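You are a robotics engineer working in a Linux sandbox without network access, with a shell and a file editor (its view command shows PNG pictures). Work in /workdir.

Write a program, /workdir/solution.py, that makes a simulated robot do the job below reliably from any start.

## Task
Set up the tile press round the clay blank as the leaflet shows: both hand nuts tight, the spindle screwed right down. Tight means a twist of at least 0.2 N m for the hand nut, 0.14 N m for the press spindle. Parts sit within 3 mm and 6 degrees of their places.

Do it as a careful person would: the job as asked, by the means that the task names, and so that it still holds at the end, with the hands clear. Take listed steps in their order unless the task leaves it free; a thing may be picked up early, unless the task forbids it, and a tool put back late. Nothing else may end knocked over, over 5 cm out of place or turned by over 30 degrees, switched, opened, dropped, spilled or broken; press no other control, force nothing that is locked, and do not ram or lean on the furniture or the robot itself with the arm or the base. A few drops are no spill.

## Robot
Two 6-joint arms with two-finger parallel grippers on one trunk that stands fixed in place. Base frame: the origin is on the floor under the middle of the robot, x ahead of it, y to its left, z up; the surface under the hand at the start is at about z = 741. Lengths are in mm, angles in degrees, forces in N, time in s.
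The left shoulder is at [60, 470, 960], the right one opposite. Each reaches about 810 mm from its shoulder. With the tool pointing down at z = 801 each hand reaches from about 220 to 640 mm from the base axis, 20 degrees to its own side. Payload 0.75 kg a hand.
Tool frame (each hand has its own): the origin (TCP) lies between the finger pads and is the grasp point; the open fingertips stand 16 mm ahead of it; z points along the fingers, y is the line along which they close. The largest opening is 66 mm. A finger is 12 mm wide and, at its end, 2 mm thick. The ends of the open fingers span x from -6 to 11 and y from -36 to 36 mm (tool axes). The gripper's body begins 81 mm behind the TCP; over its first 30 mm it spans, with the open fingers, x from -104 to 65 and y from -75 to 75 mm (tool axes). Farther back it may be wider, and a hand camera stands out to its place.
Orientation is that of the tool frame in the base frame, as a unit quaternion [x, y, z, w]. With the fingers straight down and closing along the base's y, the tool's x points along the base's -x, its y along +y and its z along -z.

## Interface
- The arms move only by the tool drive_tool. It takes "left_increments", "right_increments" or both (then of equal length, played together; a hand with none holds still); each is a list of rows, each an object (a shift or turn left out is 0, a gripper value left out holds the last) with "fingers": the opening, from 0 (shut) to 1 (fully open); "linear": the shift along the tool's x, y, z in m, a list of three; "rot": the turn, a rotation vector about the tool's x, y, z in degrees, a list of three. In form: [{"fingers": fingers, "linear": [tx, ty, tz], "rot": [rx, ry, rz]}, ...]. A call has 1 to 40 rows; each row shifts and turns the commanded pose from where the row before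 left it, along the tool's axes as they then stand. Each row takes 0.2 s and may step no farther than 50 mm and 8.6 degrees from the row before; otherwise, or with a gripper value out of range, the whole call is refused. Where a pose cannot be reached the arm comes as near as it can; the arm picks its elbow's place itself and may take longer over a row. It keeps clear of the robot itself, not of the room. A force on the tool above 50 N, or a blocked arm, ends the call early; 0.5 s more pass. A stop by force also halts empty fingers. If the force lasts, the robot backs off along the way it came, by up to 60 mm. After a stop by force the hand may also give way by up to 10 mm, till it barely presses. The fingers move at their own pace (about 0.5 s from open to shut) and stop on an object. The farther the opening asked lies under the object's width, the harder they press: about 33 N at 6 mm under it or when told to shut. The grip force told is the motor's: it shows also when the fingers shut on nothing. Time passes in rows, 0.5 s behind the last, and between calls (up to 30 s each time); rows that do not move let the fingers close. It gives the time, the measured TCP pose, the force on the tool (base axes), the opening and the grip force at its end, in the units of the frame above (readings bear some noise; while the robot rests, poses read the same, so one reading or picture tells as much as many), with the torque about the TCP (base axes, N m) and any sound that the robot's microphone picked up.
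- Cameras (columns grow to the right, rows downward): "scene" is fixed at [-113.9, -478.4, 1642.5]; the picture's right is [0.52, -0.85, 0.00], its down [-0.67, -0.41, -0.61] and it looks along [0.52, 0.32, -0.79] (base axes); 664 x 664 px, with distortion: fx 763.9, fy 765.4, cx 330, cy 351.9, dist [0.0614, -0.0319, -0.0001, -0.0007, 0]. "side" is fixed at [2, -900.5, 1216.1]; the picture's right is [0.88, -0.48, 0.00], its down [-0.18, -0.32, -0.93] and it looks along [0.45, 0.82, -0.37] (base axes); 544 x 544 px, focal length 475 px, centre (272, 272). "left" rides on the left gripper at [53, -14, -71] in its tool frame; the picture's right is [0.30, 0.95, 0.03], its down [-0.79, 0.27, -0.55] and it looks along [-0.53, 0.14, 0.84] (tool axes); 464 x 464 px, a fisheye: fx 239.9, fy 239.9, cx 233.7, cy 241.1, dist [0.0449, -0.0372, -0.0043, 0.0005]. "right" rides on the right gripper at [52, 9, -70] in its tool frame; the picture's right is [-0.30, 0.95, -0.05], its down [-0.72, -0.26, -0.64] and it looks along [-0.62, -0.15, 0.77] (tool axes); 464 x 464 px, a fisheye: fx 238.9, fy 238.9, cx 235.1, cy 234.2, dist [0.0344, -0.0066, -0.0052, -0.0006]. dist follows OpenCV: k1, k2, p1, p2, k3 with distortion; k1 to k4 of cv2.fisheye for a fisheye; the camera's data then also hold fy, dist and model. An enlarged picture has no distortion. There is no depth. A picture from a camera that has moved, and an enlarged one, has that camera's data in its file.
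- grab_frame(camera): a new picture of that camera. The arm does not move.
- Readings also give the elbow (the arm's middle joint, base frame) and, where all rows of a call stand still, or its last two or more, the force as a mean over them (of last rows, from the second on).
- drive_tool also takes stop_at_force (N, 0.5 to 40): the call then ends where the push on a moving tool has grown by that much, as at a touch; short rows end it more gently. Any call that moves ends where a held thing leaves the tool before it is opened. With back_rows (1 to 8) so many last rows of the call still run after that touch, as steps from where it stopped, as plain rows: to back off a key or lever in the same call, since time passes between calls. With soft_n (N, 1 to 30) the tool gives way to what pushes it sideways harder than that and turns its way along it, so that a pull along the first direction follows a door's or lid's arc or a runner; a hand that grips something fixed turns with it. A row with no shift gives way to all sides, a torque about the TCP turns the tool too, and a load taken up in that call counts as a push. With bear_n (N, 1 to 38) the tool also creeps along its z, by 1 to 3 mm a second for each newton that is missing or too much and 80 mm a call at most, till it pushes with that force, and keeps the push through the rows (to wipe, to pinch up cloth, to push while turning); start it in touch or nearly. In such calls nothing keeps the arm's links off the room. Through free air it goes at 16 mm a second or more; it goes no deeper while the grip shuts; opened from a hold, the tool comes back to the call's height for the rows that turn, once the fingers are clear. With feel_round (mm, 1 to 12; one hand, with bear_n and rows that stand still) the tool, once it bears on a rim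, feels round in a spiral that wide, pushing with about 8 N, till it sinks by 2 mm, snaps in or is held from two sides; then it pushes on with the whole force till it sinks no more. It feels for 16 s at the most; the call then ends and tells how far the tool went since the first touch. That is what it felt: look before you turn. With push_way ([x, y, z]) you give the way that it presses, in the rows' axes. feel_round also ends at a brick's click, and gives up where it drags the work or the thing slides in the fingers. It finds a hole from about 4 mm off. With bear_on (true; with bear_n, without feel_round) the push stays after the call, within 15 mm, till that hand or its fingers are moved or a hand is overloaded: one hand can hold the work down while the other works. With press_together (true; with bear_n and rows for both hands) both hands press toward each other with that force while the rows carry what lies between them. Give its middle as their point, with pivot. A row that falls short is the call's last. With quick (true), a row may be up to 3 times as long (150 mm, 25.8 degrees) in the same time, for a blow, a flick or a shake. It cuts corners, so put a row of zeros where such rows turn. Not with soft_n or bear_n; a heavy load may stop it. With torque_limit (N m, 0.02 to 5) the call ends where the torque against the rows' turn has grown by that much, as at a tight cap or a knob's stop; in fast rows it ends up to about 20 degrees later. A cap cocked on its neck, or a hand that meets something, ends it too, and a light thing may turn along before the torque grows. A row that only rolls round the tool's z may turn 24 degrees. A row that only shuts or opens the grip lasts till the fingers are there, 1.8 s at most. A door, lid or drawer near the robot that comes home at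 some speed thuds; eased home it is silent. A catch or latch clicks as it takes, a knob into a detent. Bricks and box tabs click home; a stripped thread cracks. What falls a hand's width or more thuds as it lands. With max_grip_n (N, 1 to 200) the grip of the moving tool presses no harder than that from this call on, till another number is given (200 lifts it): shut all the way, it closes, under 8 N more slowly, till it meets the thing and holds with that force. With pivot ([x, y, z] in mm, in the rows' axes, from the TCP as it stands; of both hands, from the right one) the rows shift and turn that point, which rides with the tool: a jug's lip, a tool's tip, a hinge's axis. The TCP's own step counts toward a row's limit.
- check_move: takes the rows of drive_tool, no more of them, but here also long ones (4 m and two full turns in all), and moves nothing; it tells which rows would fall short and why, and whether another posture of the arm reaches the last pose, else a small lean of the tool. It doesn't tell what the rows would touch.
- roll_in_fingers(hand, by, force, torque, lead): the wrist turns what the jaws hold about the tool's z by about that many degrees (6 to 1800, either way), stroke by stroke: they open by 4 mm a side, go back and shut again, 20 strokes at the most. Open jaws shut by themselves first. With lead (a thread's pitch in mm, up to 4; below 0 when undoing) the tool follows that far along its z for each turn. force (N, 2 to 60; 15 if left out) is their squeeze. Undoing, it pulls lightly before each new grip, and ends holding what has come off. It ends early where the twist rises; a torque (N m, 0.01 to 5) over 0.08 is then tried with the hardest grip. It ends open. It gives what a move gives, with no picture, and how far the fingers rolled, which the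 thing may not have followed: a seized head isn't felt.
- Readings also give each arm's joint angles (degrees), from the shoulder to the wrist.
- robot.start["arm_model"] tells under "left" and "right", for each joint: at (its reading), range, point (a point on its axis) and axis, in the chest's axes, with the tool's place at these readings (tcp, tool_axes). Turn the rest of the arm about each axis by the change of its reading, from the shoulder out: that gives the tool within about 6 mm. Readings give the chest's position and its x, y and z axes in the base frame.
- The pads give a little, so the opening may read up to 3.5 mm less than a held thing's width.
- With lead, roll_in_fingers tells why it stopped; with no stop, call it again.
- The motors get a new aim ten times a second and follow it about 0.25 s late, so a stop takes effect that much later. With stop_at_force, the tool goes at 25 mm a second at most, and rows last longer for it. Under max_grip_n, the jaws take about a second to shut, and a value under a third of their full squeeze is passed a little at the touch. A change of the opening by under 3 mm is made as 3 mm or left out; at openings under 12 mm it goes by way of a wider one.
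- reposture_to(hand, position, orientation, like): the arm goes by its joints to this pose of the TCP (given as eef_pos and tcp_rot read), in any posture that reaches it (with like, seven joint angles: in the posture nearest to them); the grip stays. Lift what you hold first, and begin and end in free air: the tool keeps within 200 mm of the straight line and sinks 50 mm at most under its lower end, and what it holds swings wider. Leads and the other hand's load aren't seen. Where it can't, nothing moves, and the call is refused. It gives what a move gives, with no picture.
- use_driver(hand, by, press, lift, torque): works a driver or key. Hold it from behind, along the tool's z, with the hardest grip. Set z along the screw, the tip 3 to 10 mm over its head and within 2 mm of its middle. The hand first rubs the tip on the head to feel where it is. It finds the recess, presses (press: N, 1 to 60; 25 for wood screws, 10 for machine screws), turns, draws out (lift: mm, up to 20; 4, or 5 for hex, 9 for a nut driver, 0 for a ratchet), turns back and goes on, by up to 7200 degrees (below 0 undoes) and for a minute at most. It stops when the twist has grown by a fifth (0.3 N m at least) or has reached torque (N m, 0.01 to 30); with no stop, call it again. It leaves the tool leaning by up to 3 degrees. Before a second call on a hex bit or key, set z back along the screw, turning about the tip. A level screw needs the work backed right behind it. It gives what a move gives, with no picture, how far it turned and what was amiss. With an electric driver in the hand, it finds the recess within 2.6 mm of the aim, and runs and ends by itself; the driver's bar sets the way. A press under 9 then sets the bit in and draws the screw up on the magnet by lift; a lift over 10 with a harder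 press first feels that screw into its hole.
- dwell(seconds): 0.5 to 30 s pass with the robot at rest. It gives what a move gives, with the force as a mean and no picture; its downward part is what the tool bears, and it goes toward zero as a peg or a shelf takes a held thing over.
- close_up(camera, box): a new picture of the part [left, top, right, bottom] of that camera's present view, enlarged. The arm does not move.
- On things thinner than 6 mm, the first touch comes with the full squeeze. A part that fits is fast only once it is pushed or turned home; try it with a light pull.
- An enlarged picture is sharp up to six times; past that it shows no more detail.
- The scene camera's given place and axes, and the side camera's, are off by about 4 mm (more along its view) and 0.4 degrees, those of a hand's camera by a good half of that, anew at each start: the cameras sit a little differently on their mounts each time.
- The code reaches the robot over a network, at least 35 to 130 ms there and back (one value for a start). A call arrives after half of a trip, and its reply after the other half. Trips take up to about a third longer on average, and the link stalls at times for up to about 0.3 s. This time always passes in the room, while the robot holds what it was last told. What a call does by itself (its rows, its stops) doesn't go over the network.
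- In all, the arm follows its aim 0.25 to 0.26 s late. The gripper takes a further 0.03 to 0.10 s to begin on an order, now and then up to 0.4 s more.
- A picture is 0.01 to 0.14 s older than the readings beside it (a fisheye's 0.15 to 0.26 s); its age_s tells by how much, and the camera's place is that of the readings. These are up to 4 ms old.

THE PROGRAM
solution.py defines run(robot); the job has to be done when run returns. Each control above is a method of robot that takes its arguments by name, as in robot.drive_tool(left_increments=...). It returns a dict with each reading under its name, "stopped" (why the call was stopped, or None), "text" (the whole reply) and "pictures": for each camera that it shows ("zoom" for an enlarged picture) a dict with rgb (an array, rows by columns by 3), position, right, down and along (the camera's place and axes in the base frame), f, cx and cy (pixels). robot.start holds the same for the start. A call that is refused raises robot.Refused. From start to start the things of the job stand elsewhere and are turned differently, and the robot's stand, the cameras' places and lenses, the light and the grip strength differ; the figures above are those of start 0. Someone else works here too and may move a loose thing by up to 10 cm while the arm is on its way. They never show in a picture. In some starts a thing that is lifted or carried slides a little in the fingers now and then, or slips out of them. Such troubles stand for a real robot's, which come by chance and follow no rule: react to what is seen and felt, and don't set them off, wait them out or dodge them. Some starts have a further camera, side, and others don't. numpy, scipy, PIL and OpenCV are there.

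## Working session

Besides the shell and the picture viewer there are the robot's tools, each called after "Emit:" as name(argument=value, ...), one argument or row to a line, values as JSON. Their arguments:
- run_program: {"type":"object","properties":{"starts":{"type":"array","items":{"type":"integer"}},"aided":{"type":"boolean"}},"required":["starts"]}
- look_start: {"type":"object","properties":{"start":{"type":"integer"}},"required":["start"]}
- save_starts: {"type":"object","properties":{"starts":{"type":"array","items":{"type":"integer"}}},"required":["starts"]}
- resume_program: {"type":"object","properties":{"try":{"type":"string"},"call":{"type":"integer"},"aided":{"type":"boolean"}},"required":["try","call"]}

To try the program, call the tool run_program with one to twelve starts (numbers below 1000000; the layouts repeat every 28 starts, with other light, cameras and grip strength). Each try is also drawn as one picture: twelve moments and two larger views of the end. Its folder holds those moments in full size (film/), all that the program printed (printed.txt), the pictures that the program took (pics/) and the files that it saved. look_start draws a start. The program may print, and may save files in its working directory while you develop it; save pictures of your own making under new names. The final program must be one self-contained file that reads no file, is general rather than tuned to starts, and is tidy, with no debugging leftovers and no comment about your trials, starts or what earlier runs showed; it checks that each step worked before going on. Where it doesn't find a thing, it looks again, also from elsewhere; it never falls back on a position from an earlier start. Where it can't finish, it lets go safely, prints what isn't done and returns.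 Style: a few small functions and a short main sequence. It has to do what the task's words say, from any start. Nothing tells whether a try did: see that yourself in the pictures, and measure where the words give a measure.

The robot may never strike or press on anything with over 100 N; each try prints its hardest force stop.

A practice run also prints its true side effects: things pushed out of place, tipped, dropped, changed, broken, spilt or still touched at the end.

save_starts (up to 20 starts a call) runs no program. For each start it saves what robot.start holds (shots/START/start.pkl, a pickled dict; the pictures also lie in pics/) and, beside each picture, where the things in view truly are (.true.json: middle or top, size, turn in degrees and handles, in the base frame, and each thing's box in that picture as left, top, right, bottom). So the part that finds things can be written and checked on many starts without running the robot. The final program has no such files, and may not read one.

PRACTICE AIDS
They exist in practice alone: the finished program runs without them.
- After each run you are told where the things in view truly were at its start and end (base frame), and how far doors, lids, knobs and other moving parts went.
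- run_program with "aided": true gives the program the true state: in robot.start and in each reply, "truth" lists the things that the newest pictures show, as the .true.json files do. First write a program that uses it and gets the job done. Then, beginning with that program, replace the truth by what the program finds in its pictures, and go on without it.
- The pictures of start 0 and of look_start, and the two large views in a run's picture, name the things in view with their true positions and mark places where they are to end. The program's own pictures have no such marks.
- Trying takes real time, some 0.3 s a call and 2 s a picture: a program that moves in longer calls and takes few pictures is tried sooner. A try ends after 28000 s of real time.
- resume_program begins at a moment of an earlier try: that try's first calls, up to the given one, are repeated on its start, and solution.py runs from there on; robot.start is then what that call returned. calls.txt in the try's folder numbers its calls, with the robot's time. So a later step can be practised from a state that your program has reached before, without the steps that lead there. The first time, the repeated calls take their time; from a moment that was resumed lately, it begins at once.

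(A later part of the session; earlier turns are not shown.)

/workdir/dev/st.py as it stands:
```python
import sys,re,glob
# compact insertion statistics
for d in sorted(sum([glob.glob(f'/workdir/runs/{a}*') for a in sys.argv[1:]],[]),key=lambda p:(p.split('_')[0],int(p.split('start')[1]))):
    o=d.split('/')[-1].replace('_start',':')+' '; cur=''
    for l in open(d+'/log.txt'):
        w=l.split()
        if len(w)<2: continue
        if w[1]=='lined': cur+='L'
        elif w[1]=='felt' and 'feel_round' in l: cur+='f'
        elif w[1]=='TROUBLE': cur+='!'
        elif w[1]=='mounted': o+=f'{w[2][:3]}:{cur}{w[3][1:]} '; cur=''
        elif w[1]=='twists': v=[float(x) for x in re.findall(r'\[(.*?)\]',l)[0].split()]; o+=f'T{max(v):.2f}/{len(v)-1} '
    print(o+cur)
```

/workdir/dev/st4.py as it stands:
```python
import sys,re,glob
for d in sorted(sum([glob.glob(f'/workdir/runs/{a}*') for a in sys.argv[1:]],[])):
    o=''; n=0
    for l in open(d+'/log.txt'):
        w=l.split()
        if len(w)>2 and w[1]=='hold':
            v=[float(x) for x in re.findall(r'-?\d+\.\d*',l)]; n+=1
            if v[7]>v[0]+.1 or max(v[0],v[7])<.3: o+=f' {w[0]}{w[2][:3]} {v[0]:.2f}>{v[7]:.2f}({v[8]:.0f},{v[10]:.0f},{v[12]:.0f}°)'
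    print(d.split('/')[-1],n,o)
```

Emit:
run_program(
  starts=[1,3,5,6,8,10,13,21],
  aided=true,
)

```text
start 1: the program ran to its end; ended at 915 s after 571 calls; force stops 0; side effects: none; picture: runs/025_start1/film.png
truly, at the start (base frame, mm): press base middle [492.0, 138.0, 806.0], turned -41.0 degrees; guide pin middle [290.0, 263.0, 773.0], turned 55.0 degrees; guide pin middle [298.0, 226.0, 773.0], turned -46.0 degrees; flower die middle [365.0, 464.0, 753.0], turned -167.0 degrees; tile mould middle [476.0, 347.0, 756.0], turned -17.0 degrees; clay blank middle [360.0, 368.0, 752.0], turned -114.0 degrees; square punch middle [503.0, -29.0, 760.0], turned 32.0 degrees; press crossbar middle [321.0, 99.0, 756.0], turned -77.0 degrees; hand nut middle [336.0, -95.0, 754.0], turned -5.0 degrees; hand nut middle [354.0, -140.0, 754.0], turned -66.0 degrees; press spindle middle [418.0, -137.0, 762.0], turned -180.0 degrees; spindle holder middle [551.0, -127.0, 766.0], turned -71.0 degrees; pin holder middle [294.0, 245.0, 756.0], turned -78.0 degrees; folded orange t-shirt middle [413.0, 669.0, 777.0]
truly, at the end (base frame, mm): press base middle [420.0, 235.0, 806.0], turned -52.0 degrees; guide pin middle [397.0, 263.0, 776.0], turned -63.0 degrees; guide pin middle [441.0, 207.0, 776.0], turned 4.0 degrees; flower die middle [418.0, 235.0, 774.0], turned 128.0 degrees; tile mould middle [418.0, 235.0, 785.0], turned -52.0 degrees; clay blank middle [419.0, 236.0, 785.0], turned 128.0 degrees; square punch middle [417.0, 235.0, 803.0], turned -52.0 degrees; press crossbar middle [420.0, 236.0, 847.0], turned -52.0 degrees; hand nut middle [377.0, 291.0, 861.0], turned 105.0 degrees; hand nut middle [463.0, 179.0,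 861.0], turned 13.0 degrees; press spindle middle [420.0, 236.0, 855.0], turned 24.0 degrees; folded orange t-shirt middle [413.0, 669.0, 777.0]; folded orange t-shirt middle [405.0, 667.0, 757.0]; pin holder middle [292.0, 246.0, 756.0], turned -78.0 degrees
The press is set up.

start 3: the program ran to its end; ended at 672 s after 397 calls; force stops 0; side effects: none; picture: runs/025_start3/film.png
truly, at the start (base frame, mm): press base middle [555.0, -120.0, 795.0], turned -96.0 degrees; guide pin middle [291.0, 84.0, 762.0], turned -90.0 degrees; guide pin middle [291.0, 46.0, 762.0], turned -90.0 degrees; flower die middle [529.0, 296.0, 742.0], turned 129.0 degrees; tile mould middle [525.0, 63.0, 745.0], turned 100.0 degrees; clay blank middle [443.0, 156.0, 741.0], turned 9.0 degrees; square punch middle [375.0, -147.0, 749.0], turned -99.0 degrees; press crossbar middle [345.0, -21.0, 744.0], turned 169.0 degrees; hand nut middle [373.0, -309.0, 743.0], turned -158.0 degrees; hand nut middle [292.0, -273.0, 743.0], turned 108.0 degrees; press spindle middle [459.0, -319.0, 751.0], turned -57.0 degrees; pin holder middle [291.0, 65.0, 745.0], turned -90.0 degrees; spindle holder middle [538.0, -291.0, 754.0], turned -134.0 degrees; leaflet middle [760.0, 68.0, 878.0], turned -84.0 degrees
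truly, at the end (base frame, mm): press base middle [386.0, -186.0, 795.0], turned -140.0 degrees; guide pin middle [414.0, -162.0, 765.0], turned -106.0 degrees; flower die middle [388.0, -186.0, 763.0], turned -140.0 degrees; tile mould middle [387.0, -185.0, 774.0], turned 40.0 degrees; clay blank middle [388.0, -184.0, 774.0], turned -139.0 degrees; square punch middle [367.0, 31.0, 749.0], turned -105.0 degrees; press crossbar middle [345.0, -21.0, 744.0], turned 169.0 degrees; hand nut middle [373.0, -309.0, 743.0], turned -158.0 degrees; hand nut middle [292.0, -273.0, 743.0], turned 108.0 degrees; press spindle middle [459.0, -319.0, 751.0], turned -57.0 degrees; folded orange t-shirt middle [436.0, 509.0, 765.0]; folded orange t-shirt middle [428.0, 507.0, 745.0]
Trying again, as the right arm was stopped: stopped in row 1 (right hand): the held thing left the tool; the commanded pose is now the measured one.
Trying again, as the fingers did not get hold of the clay.
Trying again, as no hand can bring the clay to its place.
Trying again, as no hand can bring the clay to its place.
Trying again, as no hand can bring the clay to its place.
Trying again, as no hand can bring the clay to its place.
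Given up, as there is no end of trouble with the clay. Not done: clay, punch, crossbar, nut, nut, spindle.

start 5: the program ran to its end; ended at 187 s after 98 calls; force stops 0; side effects: none; picture: runs/025_start5/film.png
truly, at the start (base frame, mm): press base middle [496.0, 100.0, 791.0], turned -155.0 degrees; guide pin middle [280.0, 278.0, 758.0], turned -81.0 degrees; guide pin middle [286.0, 240.0, 758.0], turned -81.0 degrees; flower die middle [551.0, 248.0, 737.0], turned -70.0 degrees; tile mould middle [411.0, 235.0, 740.0], turned 159.0 degrees; clay blank middle [364.0, 333.0, 736.0], turned -90.0 degrees; square punch middle [354.0, -100.0, 744.0], turned -172.0 degrees; press crossbar middle [314.0, 89.0, 740.0], turned 81.0 degrees; hand nut middle [408.0, -55.0, 738.0], turned -67.0 degrees; hand nut middle [423.0, -130.0, 738.0], turned 50.0 degrees; press spindle middle [583.0, -67.0, 746.0], turned -75.0 degrees; pin holder middle [283.0, 259.0, 740.0], turned -81.0 degrees; spindle holder middle [518.0, -111.0, 764.0], turned -43.0 degrees; leaflet middle [754.0, 188.0, 866.0], turned -87.0 degrees
truly, at the end (base frame, mm): press base middle [417.0, 117.0, 791.0], turned -180.0 degrees; guide pin middle [280.0, 278.0, 758.0], turned -81.0 degrees; guide pin middle [286.0, 240.0, 758.0], turned -81.0 degrees; flower die middle [496.0, 263.0, 737.0], turned -71.0 degrees; tile mould middle [411.0, 235.0, 740.0], turned 159.0 degrees; clay blank middle [364.0, 333.0, 736.0], turned -90.0 degrees; square punch middle [354.0, -100.0, 744.0], turned -172.0 degrees; press crossbar middle [489.0, 414.0, 740.0], turned 135.0 degrees; hand nut middle [408.0, -55.0, 738.0], turned -67.0 degrees; hand nut middle [423.0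, -130.0, 738.0], turned 50.0 degrees; press spindle middle [583.0, -67.0, 746.0], turned -75.0 degrees; folded orange t-shirt middle [400.0, 717.0, 760.0]; pin holder middle [283.0, 259.0, 740.0], turned -81.0 degrees; folded orange t-shirt middle [400.0, 708.0, 740.0]
Trying again, as the left arm was stopped: stopped in row 11 (left hand): the arm was blocked; the commanded pose is now the measured one.
Given up, as no hand can pull the base within reach. Not done: pin, pin, die, mould, clay, punch, crossbar, nut, nut, spindle.

start 6: the program ran to its end; ended at 661 s after 393 calls; force stops 0; side effects: none; picture: runs/025_start6/film.png
truly, at the start (base frame, mm): press base middle [480.0, 51.0, 795.0], turned 174.0 degrees; guide pin middle [365.0, 255.0, 763.0], turned -101.0 degrees; guide pin middle [346.0, 223.0, 763.0], turned -111.0 degrees; flower die middle [540.0, 273.0, 743.0], turned 146.0 degrees; tile mould middle [437.0, 382.0, 746.0], turned -21.0 degrees; clay blank middle [301.0, 467.0, 742.0], turned -167.0 degrees; square punch middle [647.0, -111.0, 750.0], turned 41.0 degrees; press crossbar middle [293.0, 50.0, 746.0], turned -81.0 degrees; hand nut middle [320.0, -90.0, 745.0], turned 102.0 degrees; hand nut middle [228.0, -179.0, 745.0], turned -40.0 degrees; press spindle middle [417.0, -161.0, 752.0], turned 54.0 degrees; pin holder middle [355.0, 239.0, 746.0], turned -120.0 degrees; spindle holder middle [484.0, -169.0, 756.0], turned -141.0 degrees; leaflet middle [762.0, 157.0, 874.0], turned -88.0 degrees
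truly, at the end (base frame, mm): press base middle [411.0, 151.0, 795.0], turned -162.0 degrees; guide pin middle [445.0, 162.0, 766.0], turned 74.0 degrees; guide pin middle [379.0, 140.0, 766.0], turned -90.0 degrees; flower die middle [413.0, 151.0, 764.0], turned 18.0 degrees; tile mould middle [413.0, 150.0, 775.0], turned -162.0 degrees; clay blank middle [414.0, 151.0, 775.0], turned 18.0 degrees; square punch middle [413.0, 150.0, 793.0], turned -162.0 degrees; press crossbar middle [246.0, 73.0, 746.0], turned -81.0 degrees; hand nut middle [320.0, -90.0, 745.0], turned 102.0 degrees; hand nut middle [228.0, -179.0, 745.0], turned -40.0 degrees; press spindle middle [417.0, -161.0, 752.0], turned 54.0 degrees; folded orange t-shirt middle [435.0, 674.0, 767.0]; folded orange t-shirt middle [427.0, 671.0, 747.0]; pin holder middle [355.0, 239.0, 746.0], turned -120.0 degrees
Trying again, as the crossbar is not where it was.
Trying again, as no hand can bring the crossbar to its place.
Trying again, as no hand can bring the crossbar to its place.
Trying again, as no hand can bring the crossbar to its place.
Trying again, as no hand can bring the crossbar to its place.
Trying again, as no hand can bring the crossbar to its place.
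Given up, as there is no end of trouble with the crossbar. Not done: crossbar, nut, nut, spindle.

start 8: the program ran to its end; ended at 1250 s after 785 calls; force stops 0; side effects: none; picture: runs/025_start8/film.png
truly, at the start (base frame, mm): press base middle [580.0, 16.0, 795.0], turned -57.0 degrees; guide pin middle [324.0, 185.0, 764.0], turned -97.0 degrees; guide pin middle [348.0, 157.0, 764.0], turned 91.0 degrees; flower die middle [560.0, 212.0, 744.0], turned -56.0 degrees; tile mould middle [577.0, 312.0, 747.0], turned 169.0 degrees; clay blank middle [338.0, -171.0, 743.0], turned 106.0 degrees; square punch middle [413.0, -99.0, 751.0], turned -124.0 degrees; press crossbar middle [385.0, 25.0, 746.0], turned -165.0 degrees; hand nut middle [439.0, 218.0, 745.0], turned -29.0 degrees; hand nut middle [396.0, -182.0, 745.0], turned 16.0 degrees; press spindle middle [469.0, -222.0, 752.0], turned 118.0 degrees; pin holder middle [336.0, 171.0, 747.0], turned -50.0 degrees; spindle holder middle [582.0, -215.0, 756.0], turned -96.0 degrees
truly, at the end (base frame, mm): press base middle [447.0, 215.0, 795.0], turned -59.0 degrees; guide pin middle [429.0, 245.0, 766.0], turned -160.0 degrees; guide pin middle [465.0, 184.0, 766.0], turned -160.0 degrees; flower die middle [447.0, 214.0, 764.0], turned -59.0 degrees; tile mould middle [448.0, 214.0, 776.0], turned 121.0 degrees; clay blank middle [448.0, 215.0, 775.0], turned 118.0 degrees; square punch middle [447.0, 214.0, 793.0], turned -59.0 degrees; press crossbar middle [448.0, 215.0, 836.0], turned -60.0 degrees; hand nut middle [412.0, 275.0, 849.0], turned -110.0 degrees; hand nut middle [482.0, 156.0, 849.0], turned -5.0 degrees; press spindle middle [448.0, 215.0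, 843.0], turned 113.0 degrees; folded orange t-shirt middle [421.0, 601.0, 767.0]; folded orange t-shirt middle [424.0, 593.0, 747.0]
Trying again, as the left arm was stopped: stopped in row 6 (left hand): the held thing left the tool; the commanded pose is now the measured one.
Trying again, as the clay is not where it was.
The press is set up.

start 10: the program ran to its end; ended at 1263 s after 774 calls; force stops 0; side effects: none; picture: runs/025_start10/film.png
truly, at the start (base frame, mm): press base middle [566.0, 58.0, 808.0], turned 96.0 degrees; guide pin middle [393.0, 227.0, 774.0], turned -88.0 degrees; guide pin middle [395.0, 187.0, 774.0], turned -88.0 degrees; flower die middle [495.0, 282.0, 753.0], turned 9.0 degrees; tile mould middle [431.0, 378.0, 756.0], turned -102.0 degrees; clay blank middle [355.0, -137.0, 752.0], turned -18.0 degrees; square punch middle [595.0, -102.0, 760.0], turned -135.0 degrees; press crossbar middle [345.0, 17.0, 756.0], turned -95.0 degrees; hand nut middle [403.0, -211.0, 754.0], turned -128.0 degrees; hand nut middle [354.0, 274.0, 754.0], turned 29.0 degrees; press spindle middle [503.0, -85.0, 762.0], turned -25.0 degrees; pin holder middle [394.0, 207.0, 756.0], turned -88.0 degrees; spindle holder middle [565.0, -235.0, 781.0], turned -83.0 degrees
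truly, at the end (base frame, mm): press base middle [503.0, 197.0, 808.0], turned 63.0 degrees; guide pin middle [486.0, 164.0, 777.0], turned 73.0 degrees; guide pin middle [521.0, 230.0, 777.0], turned 74.0 degrees; flower die middle [504.0, 197.0, 775.0], turned -118.0 degrees; tile mould middle [504.0, 198.0, 787.0], turned 62.0 degrees; clay blank middle [504.0, 199.0, 786.0], turned -118.0 degrees; square punch middle [505.0, 198.0, 806.0], turned -29.0 degrees; press crossbar middle [503.0, 198.0, 851.0], turned 63.0 degrees; hand nut middle [469.0, 131.0, 866.0], turned -92.0 degrees; hand nut middle [537.0, 262.0, 866.0], turned -136.0 degrees; press spindle middle [503.0, 198.0, 859.0], turned 78.0 degrees; folded orange t-shirt middle [535.0, 569.0, 776.0]; folded orange t-shirt middle [527.0, 567.0, 756.0]; pin holder middle [392.0, 208.0, 756.0], turned -90.0 degrees
Trying again, as the right arm was stopped: stopped in row 7 (right hand): the held thing left the tool; the commanded pose is now the measured one.
The press is set up.

start 13: the program ran to its end; ended at 1384 s after 840 calls; force stops 0; side effects: none; picture: runs/025_start13/film.png
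truly, at the start (base frame, mm): press base middle [565.0, -1.0, 791.0], turned 37.0 degrees; guide pin middle [379.0, 175.0, 757.0], turned 62.0 degrees; guide pin middle [375.0, 137.0, 757.0], turned 70.0 degrees; flower die middle [527.0, 120.0, 736.0], turned 76.0 degrees; tile mould middle [574.0, 243.0, 740.0], turned -127.0 degrees; clay blank middle [525.0, -271.0, 736.0], turned -32.0 degrees; square punch middle [376.0, -273.0, 744.0], turned -43.0 degrees; press crossbar middle [385.0, -17.0, 739.0], turned -82.0 degrees; hand nut middle [419.0, 257.0, 738.0], turned -71.0 degrees; hand nut middle [443.0, -227.0, 738.0], turned -45.0 degrees; press spindle middle [706.0, -183.0, 746.0], turned 92.0 degrees; pin holder middle [377.0, 156.0, 740.0], turned -96.0 degrees
truly, at the end (base frame, mm): press base middle [438.0, 95.0, 791.0], turned 39.0 degrees; guide pin middle [467.0, 118.0, 760.0], turned -17.0 degrees; guide pin middle [410.0, 72.0, 760.0], turned 28.0 degrees; flower die middle [439.0, 95.0, 758.0], turned -141.0 degrees; tile mould middle [439.0, 96.0, 770.0], turned 39.0 degrees; clay blank middle [438.0, 95.0, 769.0], turned 40.0 degrees; square punch middle [439.0, 97.0, 788.0], turned -141.0 degrees; press crossbar middle [438.0, 96.0, 833.0], turned 39.0 degrees; hand nut middle [382.0, 49.0, 847.0], turned 176.0 degrees; hand nut middle [494.0, 140.0, 847.0], turned 174.0 degrees; press spindle middle [438.0, 96.0, 841.0], turned 44.0 degrees; folded orange t-shirt middle [422.0, 478.0, 760.0]; folded orange t-shirt middle [419.0, 470.0, 740.0]
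Trying again, as the right arm was stopped: stopped in row 8 (right hand): the arm was blocked; the commanded pose is now the measured one.
Trying again, as the right arm was stopped: stopped in row 5 (right hand): the arm was blocked; the commanded pose is now the measured one.
Trying again, as the right arm does not get to [432.  82. 880.].
The press is set up.

start 21: the program ran to its end; ended at 1041 s after 641 calls; force stops 0; side effects: none; picture: runs/025_start21/film.png
truly, at the start (base frame, mm): press base middle [479.0, -19.0, 792.0], turned -76.0 degrees; guide pin middle [415.0, 211.0, 759.0], turned 47.0 degrees; guide pin middle [416.0, 173.0, 759.0], turned 45.0 degrees; flower die middle [578.0, 136.0, 739.0], turned 139.0 degrees; tile mould middle [564.0, 377.0, 743.0], turned -6.0 degrees; clay blank middle [568.0, -141.0, 739.0], turned 23.0 degrees; square punch middle [395.0, -127.0, 746.0], turned 152.0 degrees; press crossbar middle [321.0, -84.0, 742.0], turned 92.0 degrees; hand nut middle [319.0, 290.0, 741.0], turned -135.0 degrees; hand nut middle [387.0, -270.0, 741.0], turned -107.0 degrees; press spindle middle [629.0, -24.0, 748.0], turned 48.0 degrees; pin holder middle [416.0, 192.0, 743.0], turned -89.0 degrees; folded orange t-shirt middle [409.0, 578.0, 763.0]
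truly, at the end (base frame, mm): press base middle [358.0, 103.0, 792.0], turned -54.0 degrees; guide pin middle [337.0, 132.0, 762.0], turned -65.0 degrees; guide pin middle [379.0, 75.0, 762.0], turned 166.0 degrees; flower die middle [358.0, 104.0, 760.0], turned -54.0 degrees; tile mould middle [358.0, 105.0, 772.0], turned -54.0 degrees; clay blank middle [357.0, 104.0, 771.0], turned 36.0 degrees; square punch middle [358.0, 105.0, 789.0], turned 126.0 degrees; press crossbar middle [358.0, 104.0, 833.0], turned -54.0 degrees; hand nut middle [317.0, 159.0, 846.0], turned -35.0 degrees; hand nut middle [400.0, 47.0, 846.0], turned -170.0 degrees; press spindle middle [358.0, 104.0, 840.0], turned 12.0 degrees; folded orange t-shirt middle [409.0, 578.0, 763.0]; folded orange t-shirt middle [408.0, 569.0, 743.0]
Trying again, as the right arm does not get to [363. 103. 930.].
The press is set up.
```

```bash
cd /workdir; python3 dev/st.py 025; python3 dev/st4.py 025; grep -A1 "TROUBLE\|GIVEN" runs/025_*/log.txt | grep -v "^--" | cut -c10-190 | sed 's/\/log.txt//; s/; the commanded.*//'
```

```text
025:1 pin:L.63 pin:L.63 die:L.63 mou:L.77 cla:L.76 pun:L.6 cro:L.79 nut:L.58 T0.47/5 nut:L.69 T0.42/3 spi:L.36 T0.43/9 
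025:3 pin:L.58 pin:L.73 die:L.69 mou:L.77 !!!!!!
025:5 !
025:6 pin:Lf.61 pin:L.66 die:L.73 mou:L.84 cla:L.77 pun:L.69 !!!!!!
025:8 pin:L.6 pin:L.5 die:L.67 mou:L.82 cla:!!L.73 pun:L.8 cro:Lf.79 nut:L.61 T0.40/4 nut:Lf.61 T0.44/3 spi:L.43 T0.45/4 
025:10 pin:L.61 pin:Lf.55 die:L.69 mou:L.81 cla:!L.71 pun:LfLf.58 cro:L.76 nut:L.67 T0.26/3 T0.42/4 nut:L.7 T0.40/4 spi:L.34 T0.51/6 
025:13 pin:L.54 pin:L.52 die:L.65 mou:L.82 cla:L.78 pun:L.61 cro:!!!Lf.77 nut:L.71 T0.40/3 nut:L.75 T0.40/4 spi:L.53 T0.42/8 
025:21 pin:L.56 pin:Lf.59 die:L.71 mou:L.83 cla:L.75 pun:L.53 cro:L.82 nut:Lf.6 T0.42/4 nut:L.65 T0.40/4 spi:!L.36 T0.53/7 
025_start1 22  445nut 0.42>0.81(2,-2,3°) 736spi 0.32>0.56(2,-1,-5°)
025_start10 32  465cla 0.05>0.07(1,10,9°) 505cla 0.54>0.76(-0,-1,-3°) 548cla 0.29>0.73(1,-3,-1°) 553cla 0.26>0.60(-1,5,-5°) 672pun 0.35>0.50(-1,4,-1°) 731cro 0.32>0.77(-0,4,0°) 774nut 0.42>0.69(1,2,3°)
025_start13 37  327pin 0.44>0.58(-1,1,2°) 715cro 0.49>0.91(-1,-0,-5°) 1190spi 0.41>0.55(0,8,5°)
025_start21 26  445pun 0.57>0.68(0,-1,-1°) 537nut 0.61>0.73(0,-1,-1°) 829spi 0.35>0.45(-14,9,-15°)
025_start3 19  274pin 0.38>0.60(-1,1,2°) 413mou 0.22>0.68(2,6,-0°) 489cla 0.66>0.83(1,-1,2°) 526cla 0.48>0.78(-0,-2,-1°) 530cla 0.23>0.77(0,5,-1°) 543cla 0.00>0.02(0,-3,-16°)
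025_start5 2 
025_start6 14  314pin 0.54>0.66(-1,3,2°) 448mou 0.70>0.82(-0,-1,-1°) 478cla 0.68>0.83(1,-1,-2°)
025_start8 30  285pin 0.46>0.57(-1,2,1°) 436cla 0.27>0.77(-1,-2,-1°) 486cla 0.01>0.02(1,-4,-16°) 640cla 0.16>0.81(-2,-4,0°)
start10:460 TROUBLE the right arm was stopped: stopped in row 7 (right hand): the held thing left the tool
start10-460    TRUTH clay blank [354.0, -137.0, 752.0] -16.0 0 [746.0, 757.0] {}
start13:565 TROUBLE the right arm was stopped: stopped in row 8 (right hand): the arm was blocked
start13-565    TRUTH press crossbar [443.0, 92.0, 840.0] 37.0 1 [830.0, 850.0] {}
start13:625 TROUBLE the right arm was stopped: stopped in row 5 (right hand): the arm was blocked
start13-625    TRUTH press crossbar [442.0, 92.0, 842.0] 37.0 1 [831.0, 853.0] {}
start13:695 TROUBLE the right arm does not get to [432.  82. 880.]
start13-695    TRUTH press crossbar [441.0, 90.0, 839.0] 37.0 2 [827.0, 851.0] {}
start21:842 TROUBLE the right arm does not get to [363. 103. 930.]
start21-842    TRUTH press spindle [338.0, 70.0, 892.0] -116.0 16 [848.0, 936.0] {}
start3:537 TROUBLE the right arm was stopped: stopped in row 1 (right hand): the held thing left the tool
start3-537    TRUTH clay blank [388.0, -184.0, 774.0] -139.0 0 [769.0, 779.0] {}
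start3:577 TROUBLE the fingers did not get hold of the clay
start3-577    TRUTH clay blank [388.0, -184.0, 774.0] -139.0 0 [769.0, 779.0] {}
start3:592 TROUBLE no hand can bring the clay to its place
start3-592    TRUTH clay blank [388.0, -184.0, 774.0] -139.0 0 [769.0, 779.0] {}
start3:609 TROUBLE no hand can bring the clay to its place
start3-609    TRUTH clay blank [388.0, -184.0, 774.0] -139.0 0 [769.0, 779.0] {}
start3:626 TROUBLE no hand can bring the clay to its place
start3-626    TRUTH clay blank [388.0, -184.0, 774.0] -139.0 0 [769.0, 779.0] {}
start3:644 TROUBLE no hand can bring the clay to its place
start3-644    TRUTH clay blank [388.0, -184.0, 774.0] -139.0 0 [769.0, 779.0] {}
start3:661 GIVEN UP Traceback (most recent call last):
start3-  File "solution.py", line 1596, in run
start5:162 TROUBLE the left arm was stopped: stopped in row 11 (left hand): the arm was blocked
start5-162    TRUTH press base [417.0, 117.0, 791.0] -180.0 0 [731.0, 851.0] {}
start5:179 GIVEN UP Traceback (most recent call last):
start5-  File "solution.py", line 1592, in run
start6:577 TROUBLE the crossbar is not where it was
start6-577    TRUTH press crossbar [246.0, 73.0, 746.0] -81.0 0 [737.0, 755.0] {}
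start6:590 TROUBLE no hand can bring the crossbar to its place
start6-590    TRUTH press crossbar [246.0, 73.0, 746.0] -81.0 0 [737.0, 755.0] {}
start6:604 TROUBLE no hand can bring the crossbar to its place
start6-604    TRUTH press crossbar [246.0, 73.0, 746.0] -81.0 0 [737.0, 755.0] {}
start6:616 TROUBLE no hand can bring the crossbar to its place
start6-616    TRUTH press crossbar [246.0, 73.0, 746.0] -81.0 0 [737.0, 755.0] {}
start6:628 TROUBLE no hand can bring the crossbar to its place
start6-628    TRUTH press crossbar [246.0, 73.0, 746.0] -81.0 0 [737.0, 755.0] {}
start6:642 TROUBLE no hand can bring the crossbar to its place
start6-642    TRUTH press crossbar [246.0, 73.0, 746.0] -81.0 0 [737.0, 755.0] {}
start6:654 GIVEN UP Traceback (most recent call last):
start6-  File "solution.py", line 1596, in run
start8:476 TROUBLE the left arm was stopped: stopped in row 6 (left hand): the held thing left the tool
start8-476    TRUTH clay blank [379.0, -23.0, 743.0] 110.0 0 [738.0, 748.0] {}
start8:588 TROUBLE the clay is not where it was
start8-588    TRUTH clay blank [332.0, -81.0, 743.0] 110.0 0 [738.0, 748.0] {}
```

```bash
cd /workdir && wc -l src/*.py dev/hooks.py && cat src/10_geometry.py src/20_shapes.py src/30_view.py
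```

```text
   79 src/10_geometry.py
  107 src/20_shapes.py
  148 src/30_view.py
  220 src/40_arm.py
   90 src/45_parts.py
  102 src/50_calibrate.py
  175 src/60_detect.py
  178 src/70_bench.py
   89 src/75_plan.py
  123 src/80_handle.py
  122 src/85_base.py
  133 src/88_press.py
   39 src/90_main.py
   57 dev/hooks.py
 1662 total
from contextlib import suppress
from itertools import product, repeat

import cv2
import numpy as np
from scipy.optimize import linprog
from scipy.spatial import ConvexHull
from scipy.spatial.distance import cdist
from scipy.spatial.transform import Rotation

inv, norm = np.linalg.inv, np.linalg.norm
X, Y, Z = np.eye(3)
DEBUG = {}  #DEV


# ---------------------------------------------------------------- poses (4 x 4; mm and degrees)

def pose(place=(0, 0, 0), axes=np.eye(3)):
    result = np.eye(4)
    result[:3, :3], result[:3, 3] = axes, place
    return result


def turn(vector):
    return cv2.Rodrigues(np.radians(np.asarray(vector, float)))[0]


def turn_vector(axes):
    return Rotation.from_matrix(axes[:3, :3]).as_rotvec(degrees=True)


def shift(x=0.0, y=0.0, z=0.0):
    return pose((x, y, z))


def spin(angle, axis=Z):
    return pose(axes=turn(axis * angle))


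def apply(frame, points):
    return np.asarray(points) @ frame[:3, :3].T + frame[:3, 3]


def nudged(frame, step):
    """The frame shifted by step[:3] and turned about its own origin by step[3:6]."""
    return pose(frame[:3, 3] + step[:3], turn(step[3:6]) @ frame[:3, :3])


def gap(goal, frame):
    """The step that nudges the frame onto the goal."""
    return np.r_[goal[:3, 3] - frame[:3, 3], turn_vector(goal[:3, :3] @ frame[:3, :3].T)]


def between(start, goal, share):
    return nudged(start, gap(goal, start) * share)


def heading(vector):
    return np.degrees(np.arctan2(vector[1], vector[0]))


def tilt(frame):
    return np.degrees(np.arccos(np.clip(frame[2, 2], -1, 1)))


def levelled(frame):
    """The pose set upright, where it is nearly so."""
    return pose(frame[:3, 3]) @ spin(heading(frame[:3, 0])) if tilt(frame) < 2.5 else frame


def unit(vectors):
    return vectors / (norm(vectors, axis=-1, keepdims=True) + 1e-12)
LOGFILE = []  #DEV
def log(*words):  #DEV
    np.set_printoptions(suppress=True, linewidth=200, precision=2)  #DEV
    words = [round(float(w), 2) if isinstance(w, (float, np.floating)) else w for w in words]  #DEV
    print(int(DEBUG["t"]()) if "t" in DEBUG else "", *words, file=LOGFILE[0] if LOGFILE else None, flush=True)  #DEV
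def snap(tag, view, *groups):  #DEV
    DEBUG.get("snap", lambda *a: None)(tag, view, *groups)  #DEV


# ---------------------------------------------------------------- shapes

BEVEL = 0.3


def ring(radius, x=0.0, corners=32):
    angles = (np.arange(corners) + 0.5) * 2 * np.pi / corners
    return np.c_[x + radius * np.cos(angles), radius * np.sin(angles)]


def rect(length, width, x=0.0, y=0.0):
    return np.array([[1, 1], [-1, 1], [-1, -1], [1, -1]]) * [length / 2, width / 2] + [x, y]


def box(xs, ys, zs):
    return np.array([[x, y, z] for x in xs for y in ys for z in zs], float)


def at_height(outline, z):
    return np.c_[outline, np.full(len(outline), float(z))]


def hull(points):
    """A convex solid, as rows of outward normal and offset."""
    return np.unique(ConvexHull(points).equations.round(4), axis=0)


def prism(outline, low, high):
    outline = outline[::2] if len(outline) > 16 else outline
    return np.r_[at_height(outline, low), at_height(outline, high)]


def skin(corners, spacing):
    """Points spread over the surface of the convex solid with these corners."""
    shares = np.array([[a, b, 24 - a - b] for a in range(25) for b in range(25 - a)]) / 24
    points = (shares @ corners[ConvexHull(corners).simplices]).reshape(-1, 3)
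    return np.r_[corners, points[np.unique((points / spacing).round(), axis=0, return_index=True)[1]]]


def placed(solids, frame):
    back = inv(frame)
    return [planes @ back for planes in solids]


def distance(points, solids):
    """Roughly how far each point is outside the nearest solid."""
    return np.min([(points @ s[:, :3].T + s[:, 3]).max(1) for s in solids] + [np.full(len(points), 1e3)], 0)


def hidden(points, eye, solids, inset=0.4):
    """Which points the solids hide from the eye."""
    result = np.zeros(len(points), bool)
    for planes in solids:
        near = points @ planes[:, :3].T + planes[:, 3] + inset
        far = planes[:, :3] @ eye + planes[:, 3] + inset
        cross = near / (near - far + 1e-9)
        enter = np.where(near > 0, np.where(far > 0, 2, cross), 0).max(1)
        leave = np.where((near <= 0) & (far > 0), cross, 1).min(1)
        result |= enter < leave
    return result


def edge_samples(start, end, face_a, face_b, smooth=False, weight=1.0):
    """Points on an edge: place, direction, both faces' normals, whether it's on a curved wall, weight."""
    length = norm(end - start)
    count = max(1, int(round(min(length / 2, 2.5 * np.sqrt(length)))))
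    points = start + np.outer((np.arange(count) + 0.5) / count, end - start)
    return np.c_[points, np.tile(np.r_[(end - start) / length, face_a, face_b, smooth, weight], (count, 1))]


def prism_edges(outline, low, high):
    foot, top = at_height(outline, low + BEVEL), at_height(outline, high - BEVEL)
    walls = unit(np.cross(top - np.roll(top, 1, 0), Z))
    for i, wall in enumerate(walls):
        yield edge_samples(top[i - 1], top[i], Z, wall)
        yield edge_samples(foot[i - 1], foot[i], -Z, wall, weight=0.6)
        yield edge_samples(foot[i - 1], top[i - 1], walls[i - 1], wall, smooth=len(outline) > 8)


def mark_edges(outline, z):
    points = at_height(outline, z)
    return [edge_samples(points[i - 1], points[i], Z, Z) for i in range(len(points))]


class Shape:
    """Upright prisms (outline, low, high) with marks (outline, height) such as holes on their tops.
    Where a prism is hollow or not convex, walls gives the convex prisms that stand in for them all."""

    def __init__(self, scale, prisms, marks=(), walls=None):
        prisms, marks, walls = ([[scale * term for term in item] for item in items] for items in (prisms, marks, walls or prisms))
        self.edges = np.vstack([e for p in prisms for e in prism_edges(*p)] + [e for m in marks for e in mark_edges(*m)])
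        self.pieces = [prism(*wall) for wall in walls]
        self.solids = [hull(piece) for piece in self.pieces]
        self.points = np.vstack([skin(piece, 10) for piece in self.pieces])
        self.middle = Z * self.points[:, 2].max() / 2

    def visible(self, frame, eye, blockers=()):
        """Places, directions and weights of the edge points that the eye sees."""
        local = apply(inv(frame), eye)
        sight = unit(local - self.edges[:, :3])
        front_a, front_b = (sight * self.edges[:, 6:9]).sum(1) > 0, (sight * self.edges[:, 9:12]).sum(1) > 0
        edges = self.edges[np.where(self.edges[:, 12] > 0, front_a != front_b, front_a | front_b)]
        edges = edges[~hidden(edges[:, :3], local, self.solids)]
        edges = edges[~hidden(apply(frame, edges[:, :3]), eye, blockers)]
        return apply(frame, edges[:, :3]), edges[:, 3:6] @ frame[:3, :3].T, edges[:, 13]


# ---------------------------------------------------------------- pictures

def camera_pose(picture):
    axes = np.array([picture["right"], picture["down"], picture["along"]]).T
    return pose(picture["position"], Rotation.from_matrix(axes).as_matrix())


class View:
    """A picture from a hand's camera, with the state of the arm that took it."""

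    def __init__(self, arm, picture):
        self.arm, self.joints, self.opening = arm, arm.joints(), float(arm.value("opening"))
        self.frame = arm.tool() @ arm.mount
        self.rgb, self.size = picture["rgb"], len(picture["rgb"])
        self.focal = np.array([picture["f"], picture.get("fy", picture["f"])])
        self.centre = np.array([picture["cx"], picture["cy"]])
        self.fisheye = picture["dist"] if picture.get("model") == "fisheye" else None
        self.slopes = {}

    @property
    def eye(self):
        return self.frame[:3, 3]

    @property
    def tool(self):
        return self.frame @ inv(self.arm.mount)

    def fingers(self):
        return [s for side in JAWS for s in placed(JAWS[side], self.tool @ shift(y=side * self.opening / 2))]

    def project(self, points):
        local = (np.atleast_2d(points) - self.eye) @ self.frame[:3, :3]
        gain = 1 / np.maximum(local[..., 2], 1e-3)
        if self.fisheye is not None:
            off = np.hypot(local[..., 0], local[..., 1]) + 1e-9
            angle = np.arctan2(off, local[..., 2])
            gain = angle * np.polyval([*self.fisheye[::-1], 1], np.minimum(angle, 1.2) ** 2) / off
        return local[..., :2] * gain[..., None] * self.focal + self.centre - 0.5

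    def contains(self, pixels, border=3):
        inside = np.all((pixels > border) & (pixels < self.size - 1 - border), -1)
        return inside if self.fisheye is None else inside & (norm(pixels - self.centre, axis=-1) < 0.52 * self.size)

    def pixels_per_mm(self, point):
        return self.focal[0] / norm(point - self.eye)

    def open_area(self):
        """The pixels that the fingers leave free."""
        mask = np.ones((self.size, self.size), np.uint8)
        for piece in self.arm.hand(self.opening)[:4]:
            points = apply(self.tool, np.linspace(piece[:, None], piece, 7).reshape(-1, 3))
            cv2.fillConvexPoly(mask, cv2.convexHull(np.clip(self.project(points), -9999, 9999).astype(np.int32)), 0)
        return cv2.erode(mask, np.ones((11, 11)))

    def colours(self, grid):
        """The colours at a grid of points, and which of them are in sight."""
        pixels = self.project(grid).astype(np.float32)
        seen = self.contains(pixels) & (cv2.remap(self.open_area(), pixels, None, cv2.INTER_NEAREST) > 0)
        return cv2.remap(self.rgb, pixels, None, cv2.INTER_CUBIC), seen & (pixels[..., 1] < 0.8 * self.size)

    def slope(self, blur):
        """Colour gradients along columns and rows, in units of the picture's grain."""
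        if blur not in self.slopes:
            image = np.log(cv2.GaussianBlur(self.rgb.astype(np.float32), (0, 0), blur) + 40)
            pair = [cv2.Sobel(image, cv2.CV_32F, *way) / 8 for way in ((1, 0), (0, 1))]
            grain = 1.5 * np.median(norm(pair[0][::3, ::3], axis=2)) + 0.004 / blur
            self.slopes[blur] = [part / grain for part in pair]
        return self.slopes[blur]

    def contrast(self, pixels, normals, blur):
        """Edge strength across the normals at rows of pixels."""
        grid = pixels.astype(np.float32)
        across, down = (cv2.remap(part, grid, None, cv2.INTER_LINEAR) for part in self.slope(blur))
        a, b = normals[:, :1, None].astype(np.float32), normals[:, 1:, None].astype(np.float32)
        crossing, along = norm(across * a + down * b, axis=2), norm(down * a - across * b, axis=2)
        return np.maximum(crossing - 1.2 * along, 0)

    def outline(self, shape, frame, blockers):
        """Visible edge points of a shape: places, pixels, normals in the picture and weights."""
        points, ways, weights = shape.visible(frame, self.eye, [*blockers, *self.fingers()])
        pixels = self.project(points)
        normals = unit(self.project(points + 0.2 * ways) - pixels)[:, ::-1] * [1, -1]
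        keep = self.contains(pixels)
        return points[keep], pixels[keep], normals[keep], weights[keep]


def edge_offsets(view, pixels, normals, reach):
    """For each outline point the way to the likeliest edge along its normal, and that edge's clearness."""
    blur = 1.0 if reach < 8 else 1.6
    steps = np.arange(-np.ceil(reach) - 1, np.ceil(reach) + 2)
    profile = view.contrast(pixels[:, None] + steps[:, None] * normals[:, None], normals, blur)
    before, middle, after = profile[:, :-2], profile[:, 1:-1], profile[:, 2:]
    clear = np.where((middle >= before) & (middle > after), middle ** 2 / (middle ** 2 + 6), 0)
    best = np.arange(len(pixels)), np.argmax(clear * np.exp(-1.5 * (steps[1:-1] / reach) ** 2), 1)
    peak = 0.5 * (after - before)[best] / np.maximum((2 * middle - before - after)[best], 1e-6)
    return steps[1:-1][best[1]] + np.clip(peak, -0.5, 0.5), clear[best]


def edge_equations(view, shape, frame, blockers, pivot, reach):
    """Normal equations for the nudge about the pivot that lays the shape on the picture's edges."""
    points, pixels, normals, weights = view.outline(shape, frame, blockers)
    if len(points) < 8:
        return np.zeros((6, 6)), np.zeros(6), np.zeros(2)
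    offsets, clear = edge_offsets(view, pixels, normals, reach)
    rates = np.stack([((view.project(points + 0.1 * way) - pixels) * normals).sum(1) * 10 for way in (X, Y, Z)], 1)
    rates = np.c_[rates, np.radians(np.cross(points - pivot, rates))]
    trust = weights * clear / (1 + (offsets / (0.35 * reach)) ** 2) ** 2
    weighted = rates.T * trust / (0.5 * reach) ** 2
    return weighted @ rates, weighted @ offsets, np.array([(weights * clear * (abs(offsets) < 2)).sum(), weights.sum()])


def fit(views, members, frame, slack, reach, blockers=(), axes=np.eye(3)):
    """Fits a rigid group of (shape, pose in the group) to the views. Gives its pose and the share of edges found.
    Slack tells how far it may shift along and turn about the axes, reach how far off its edges are sought."""
    basis = np.kron(np.eye(2), axes)
    start, stiffness = frame, basis / np.square(slack, dtype=float) @ basis.T
    widest = np.clip(reach * views[0].pixels_per_mm(frame[:3, 3]), 4, 40)
    for band in np.r_[np.geomspace(widest, 3, 2 + int(1.5 * np.log(widest))), 3]:
        solids = [placed(shape.solids, frame @ local) for shape, local in members]
        terms = [edge_equations(view, shape, frame @ local, sum(solids[:i] + solids[i + 1:], list(blockers)),
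                                frame[:3, 3], band) for view in views for i, (shape, local) in enumerate(members)]
        matrix, vector, (found, total) = (sum(term) for term in zip(*terms))
        frame = nudged(frame, np.linalg.solve(matrix + stiffness, vector + stiffness @ gap(start, frame)))
    return frame, found / (total + 10)


def best_of(fits, lead):
    """The first of these fits, unless another one's score leads by so much."""
    best = max(fits, key=lambda found: found[1])
    return best if best[1] > fits[0][1] + lead else fits[0]


def edges_met(view, shape, frame, shifts, blockers):
    """For each shift of the shape, the share of its outline that lies on edges of the picture."""
    points, _, normals, weights = (values[::len(values) // 120 + 1] for values in view.outline(shape, frame, blockers))
    if len(points) < 8:
        return np.zeros(len(shifts))
    contrast = view.contrast(view.project(points[:, None] + shifts), normals, 1.6)
    return weights @ (contrast ** 2 / (contrast ** 2 + 20)) / (weights.sum() + 10)


def slide(views, shape, frames, shifts, blockers=()):
    """Of these poses, each tried with all these shifts, the one at which the shape meets the most edges."""
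    scores = np.array([sum(edges_met(view, shape, frame, shifts, blockers) for view in views) for frame in frames])
    k, i = np.unravel_index(scores.argmax(), scores.shape)
    return pose(shifts[i]) @ frames[k]
```

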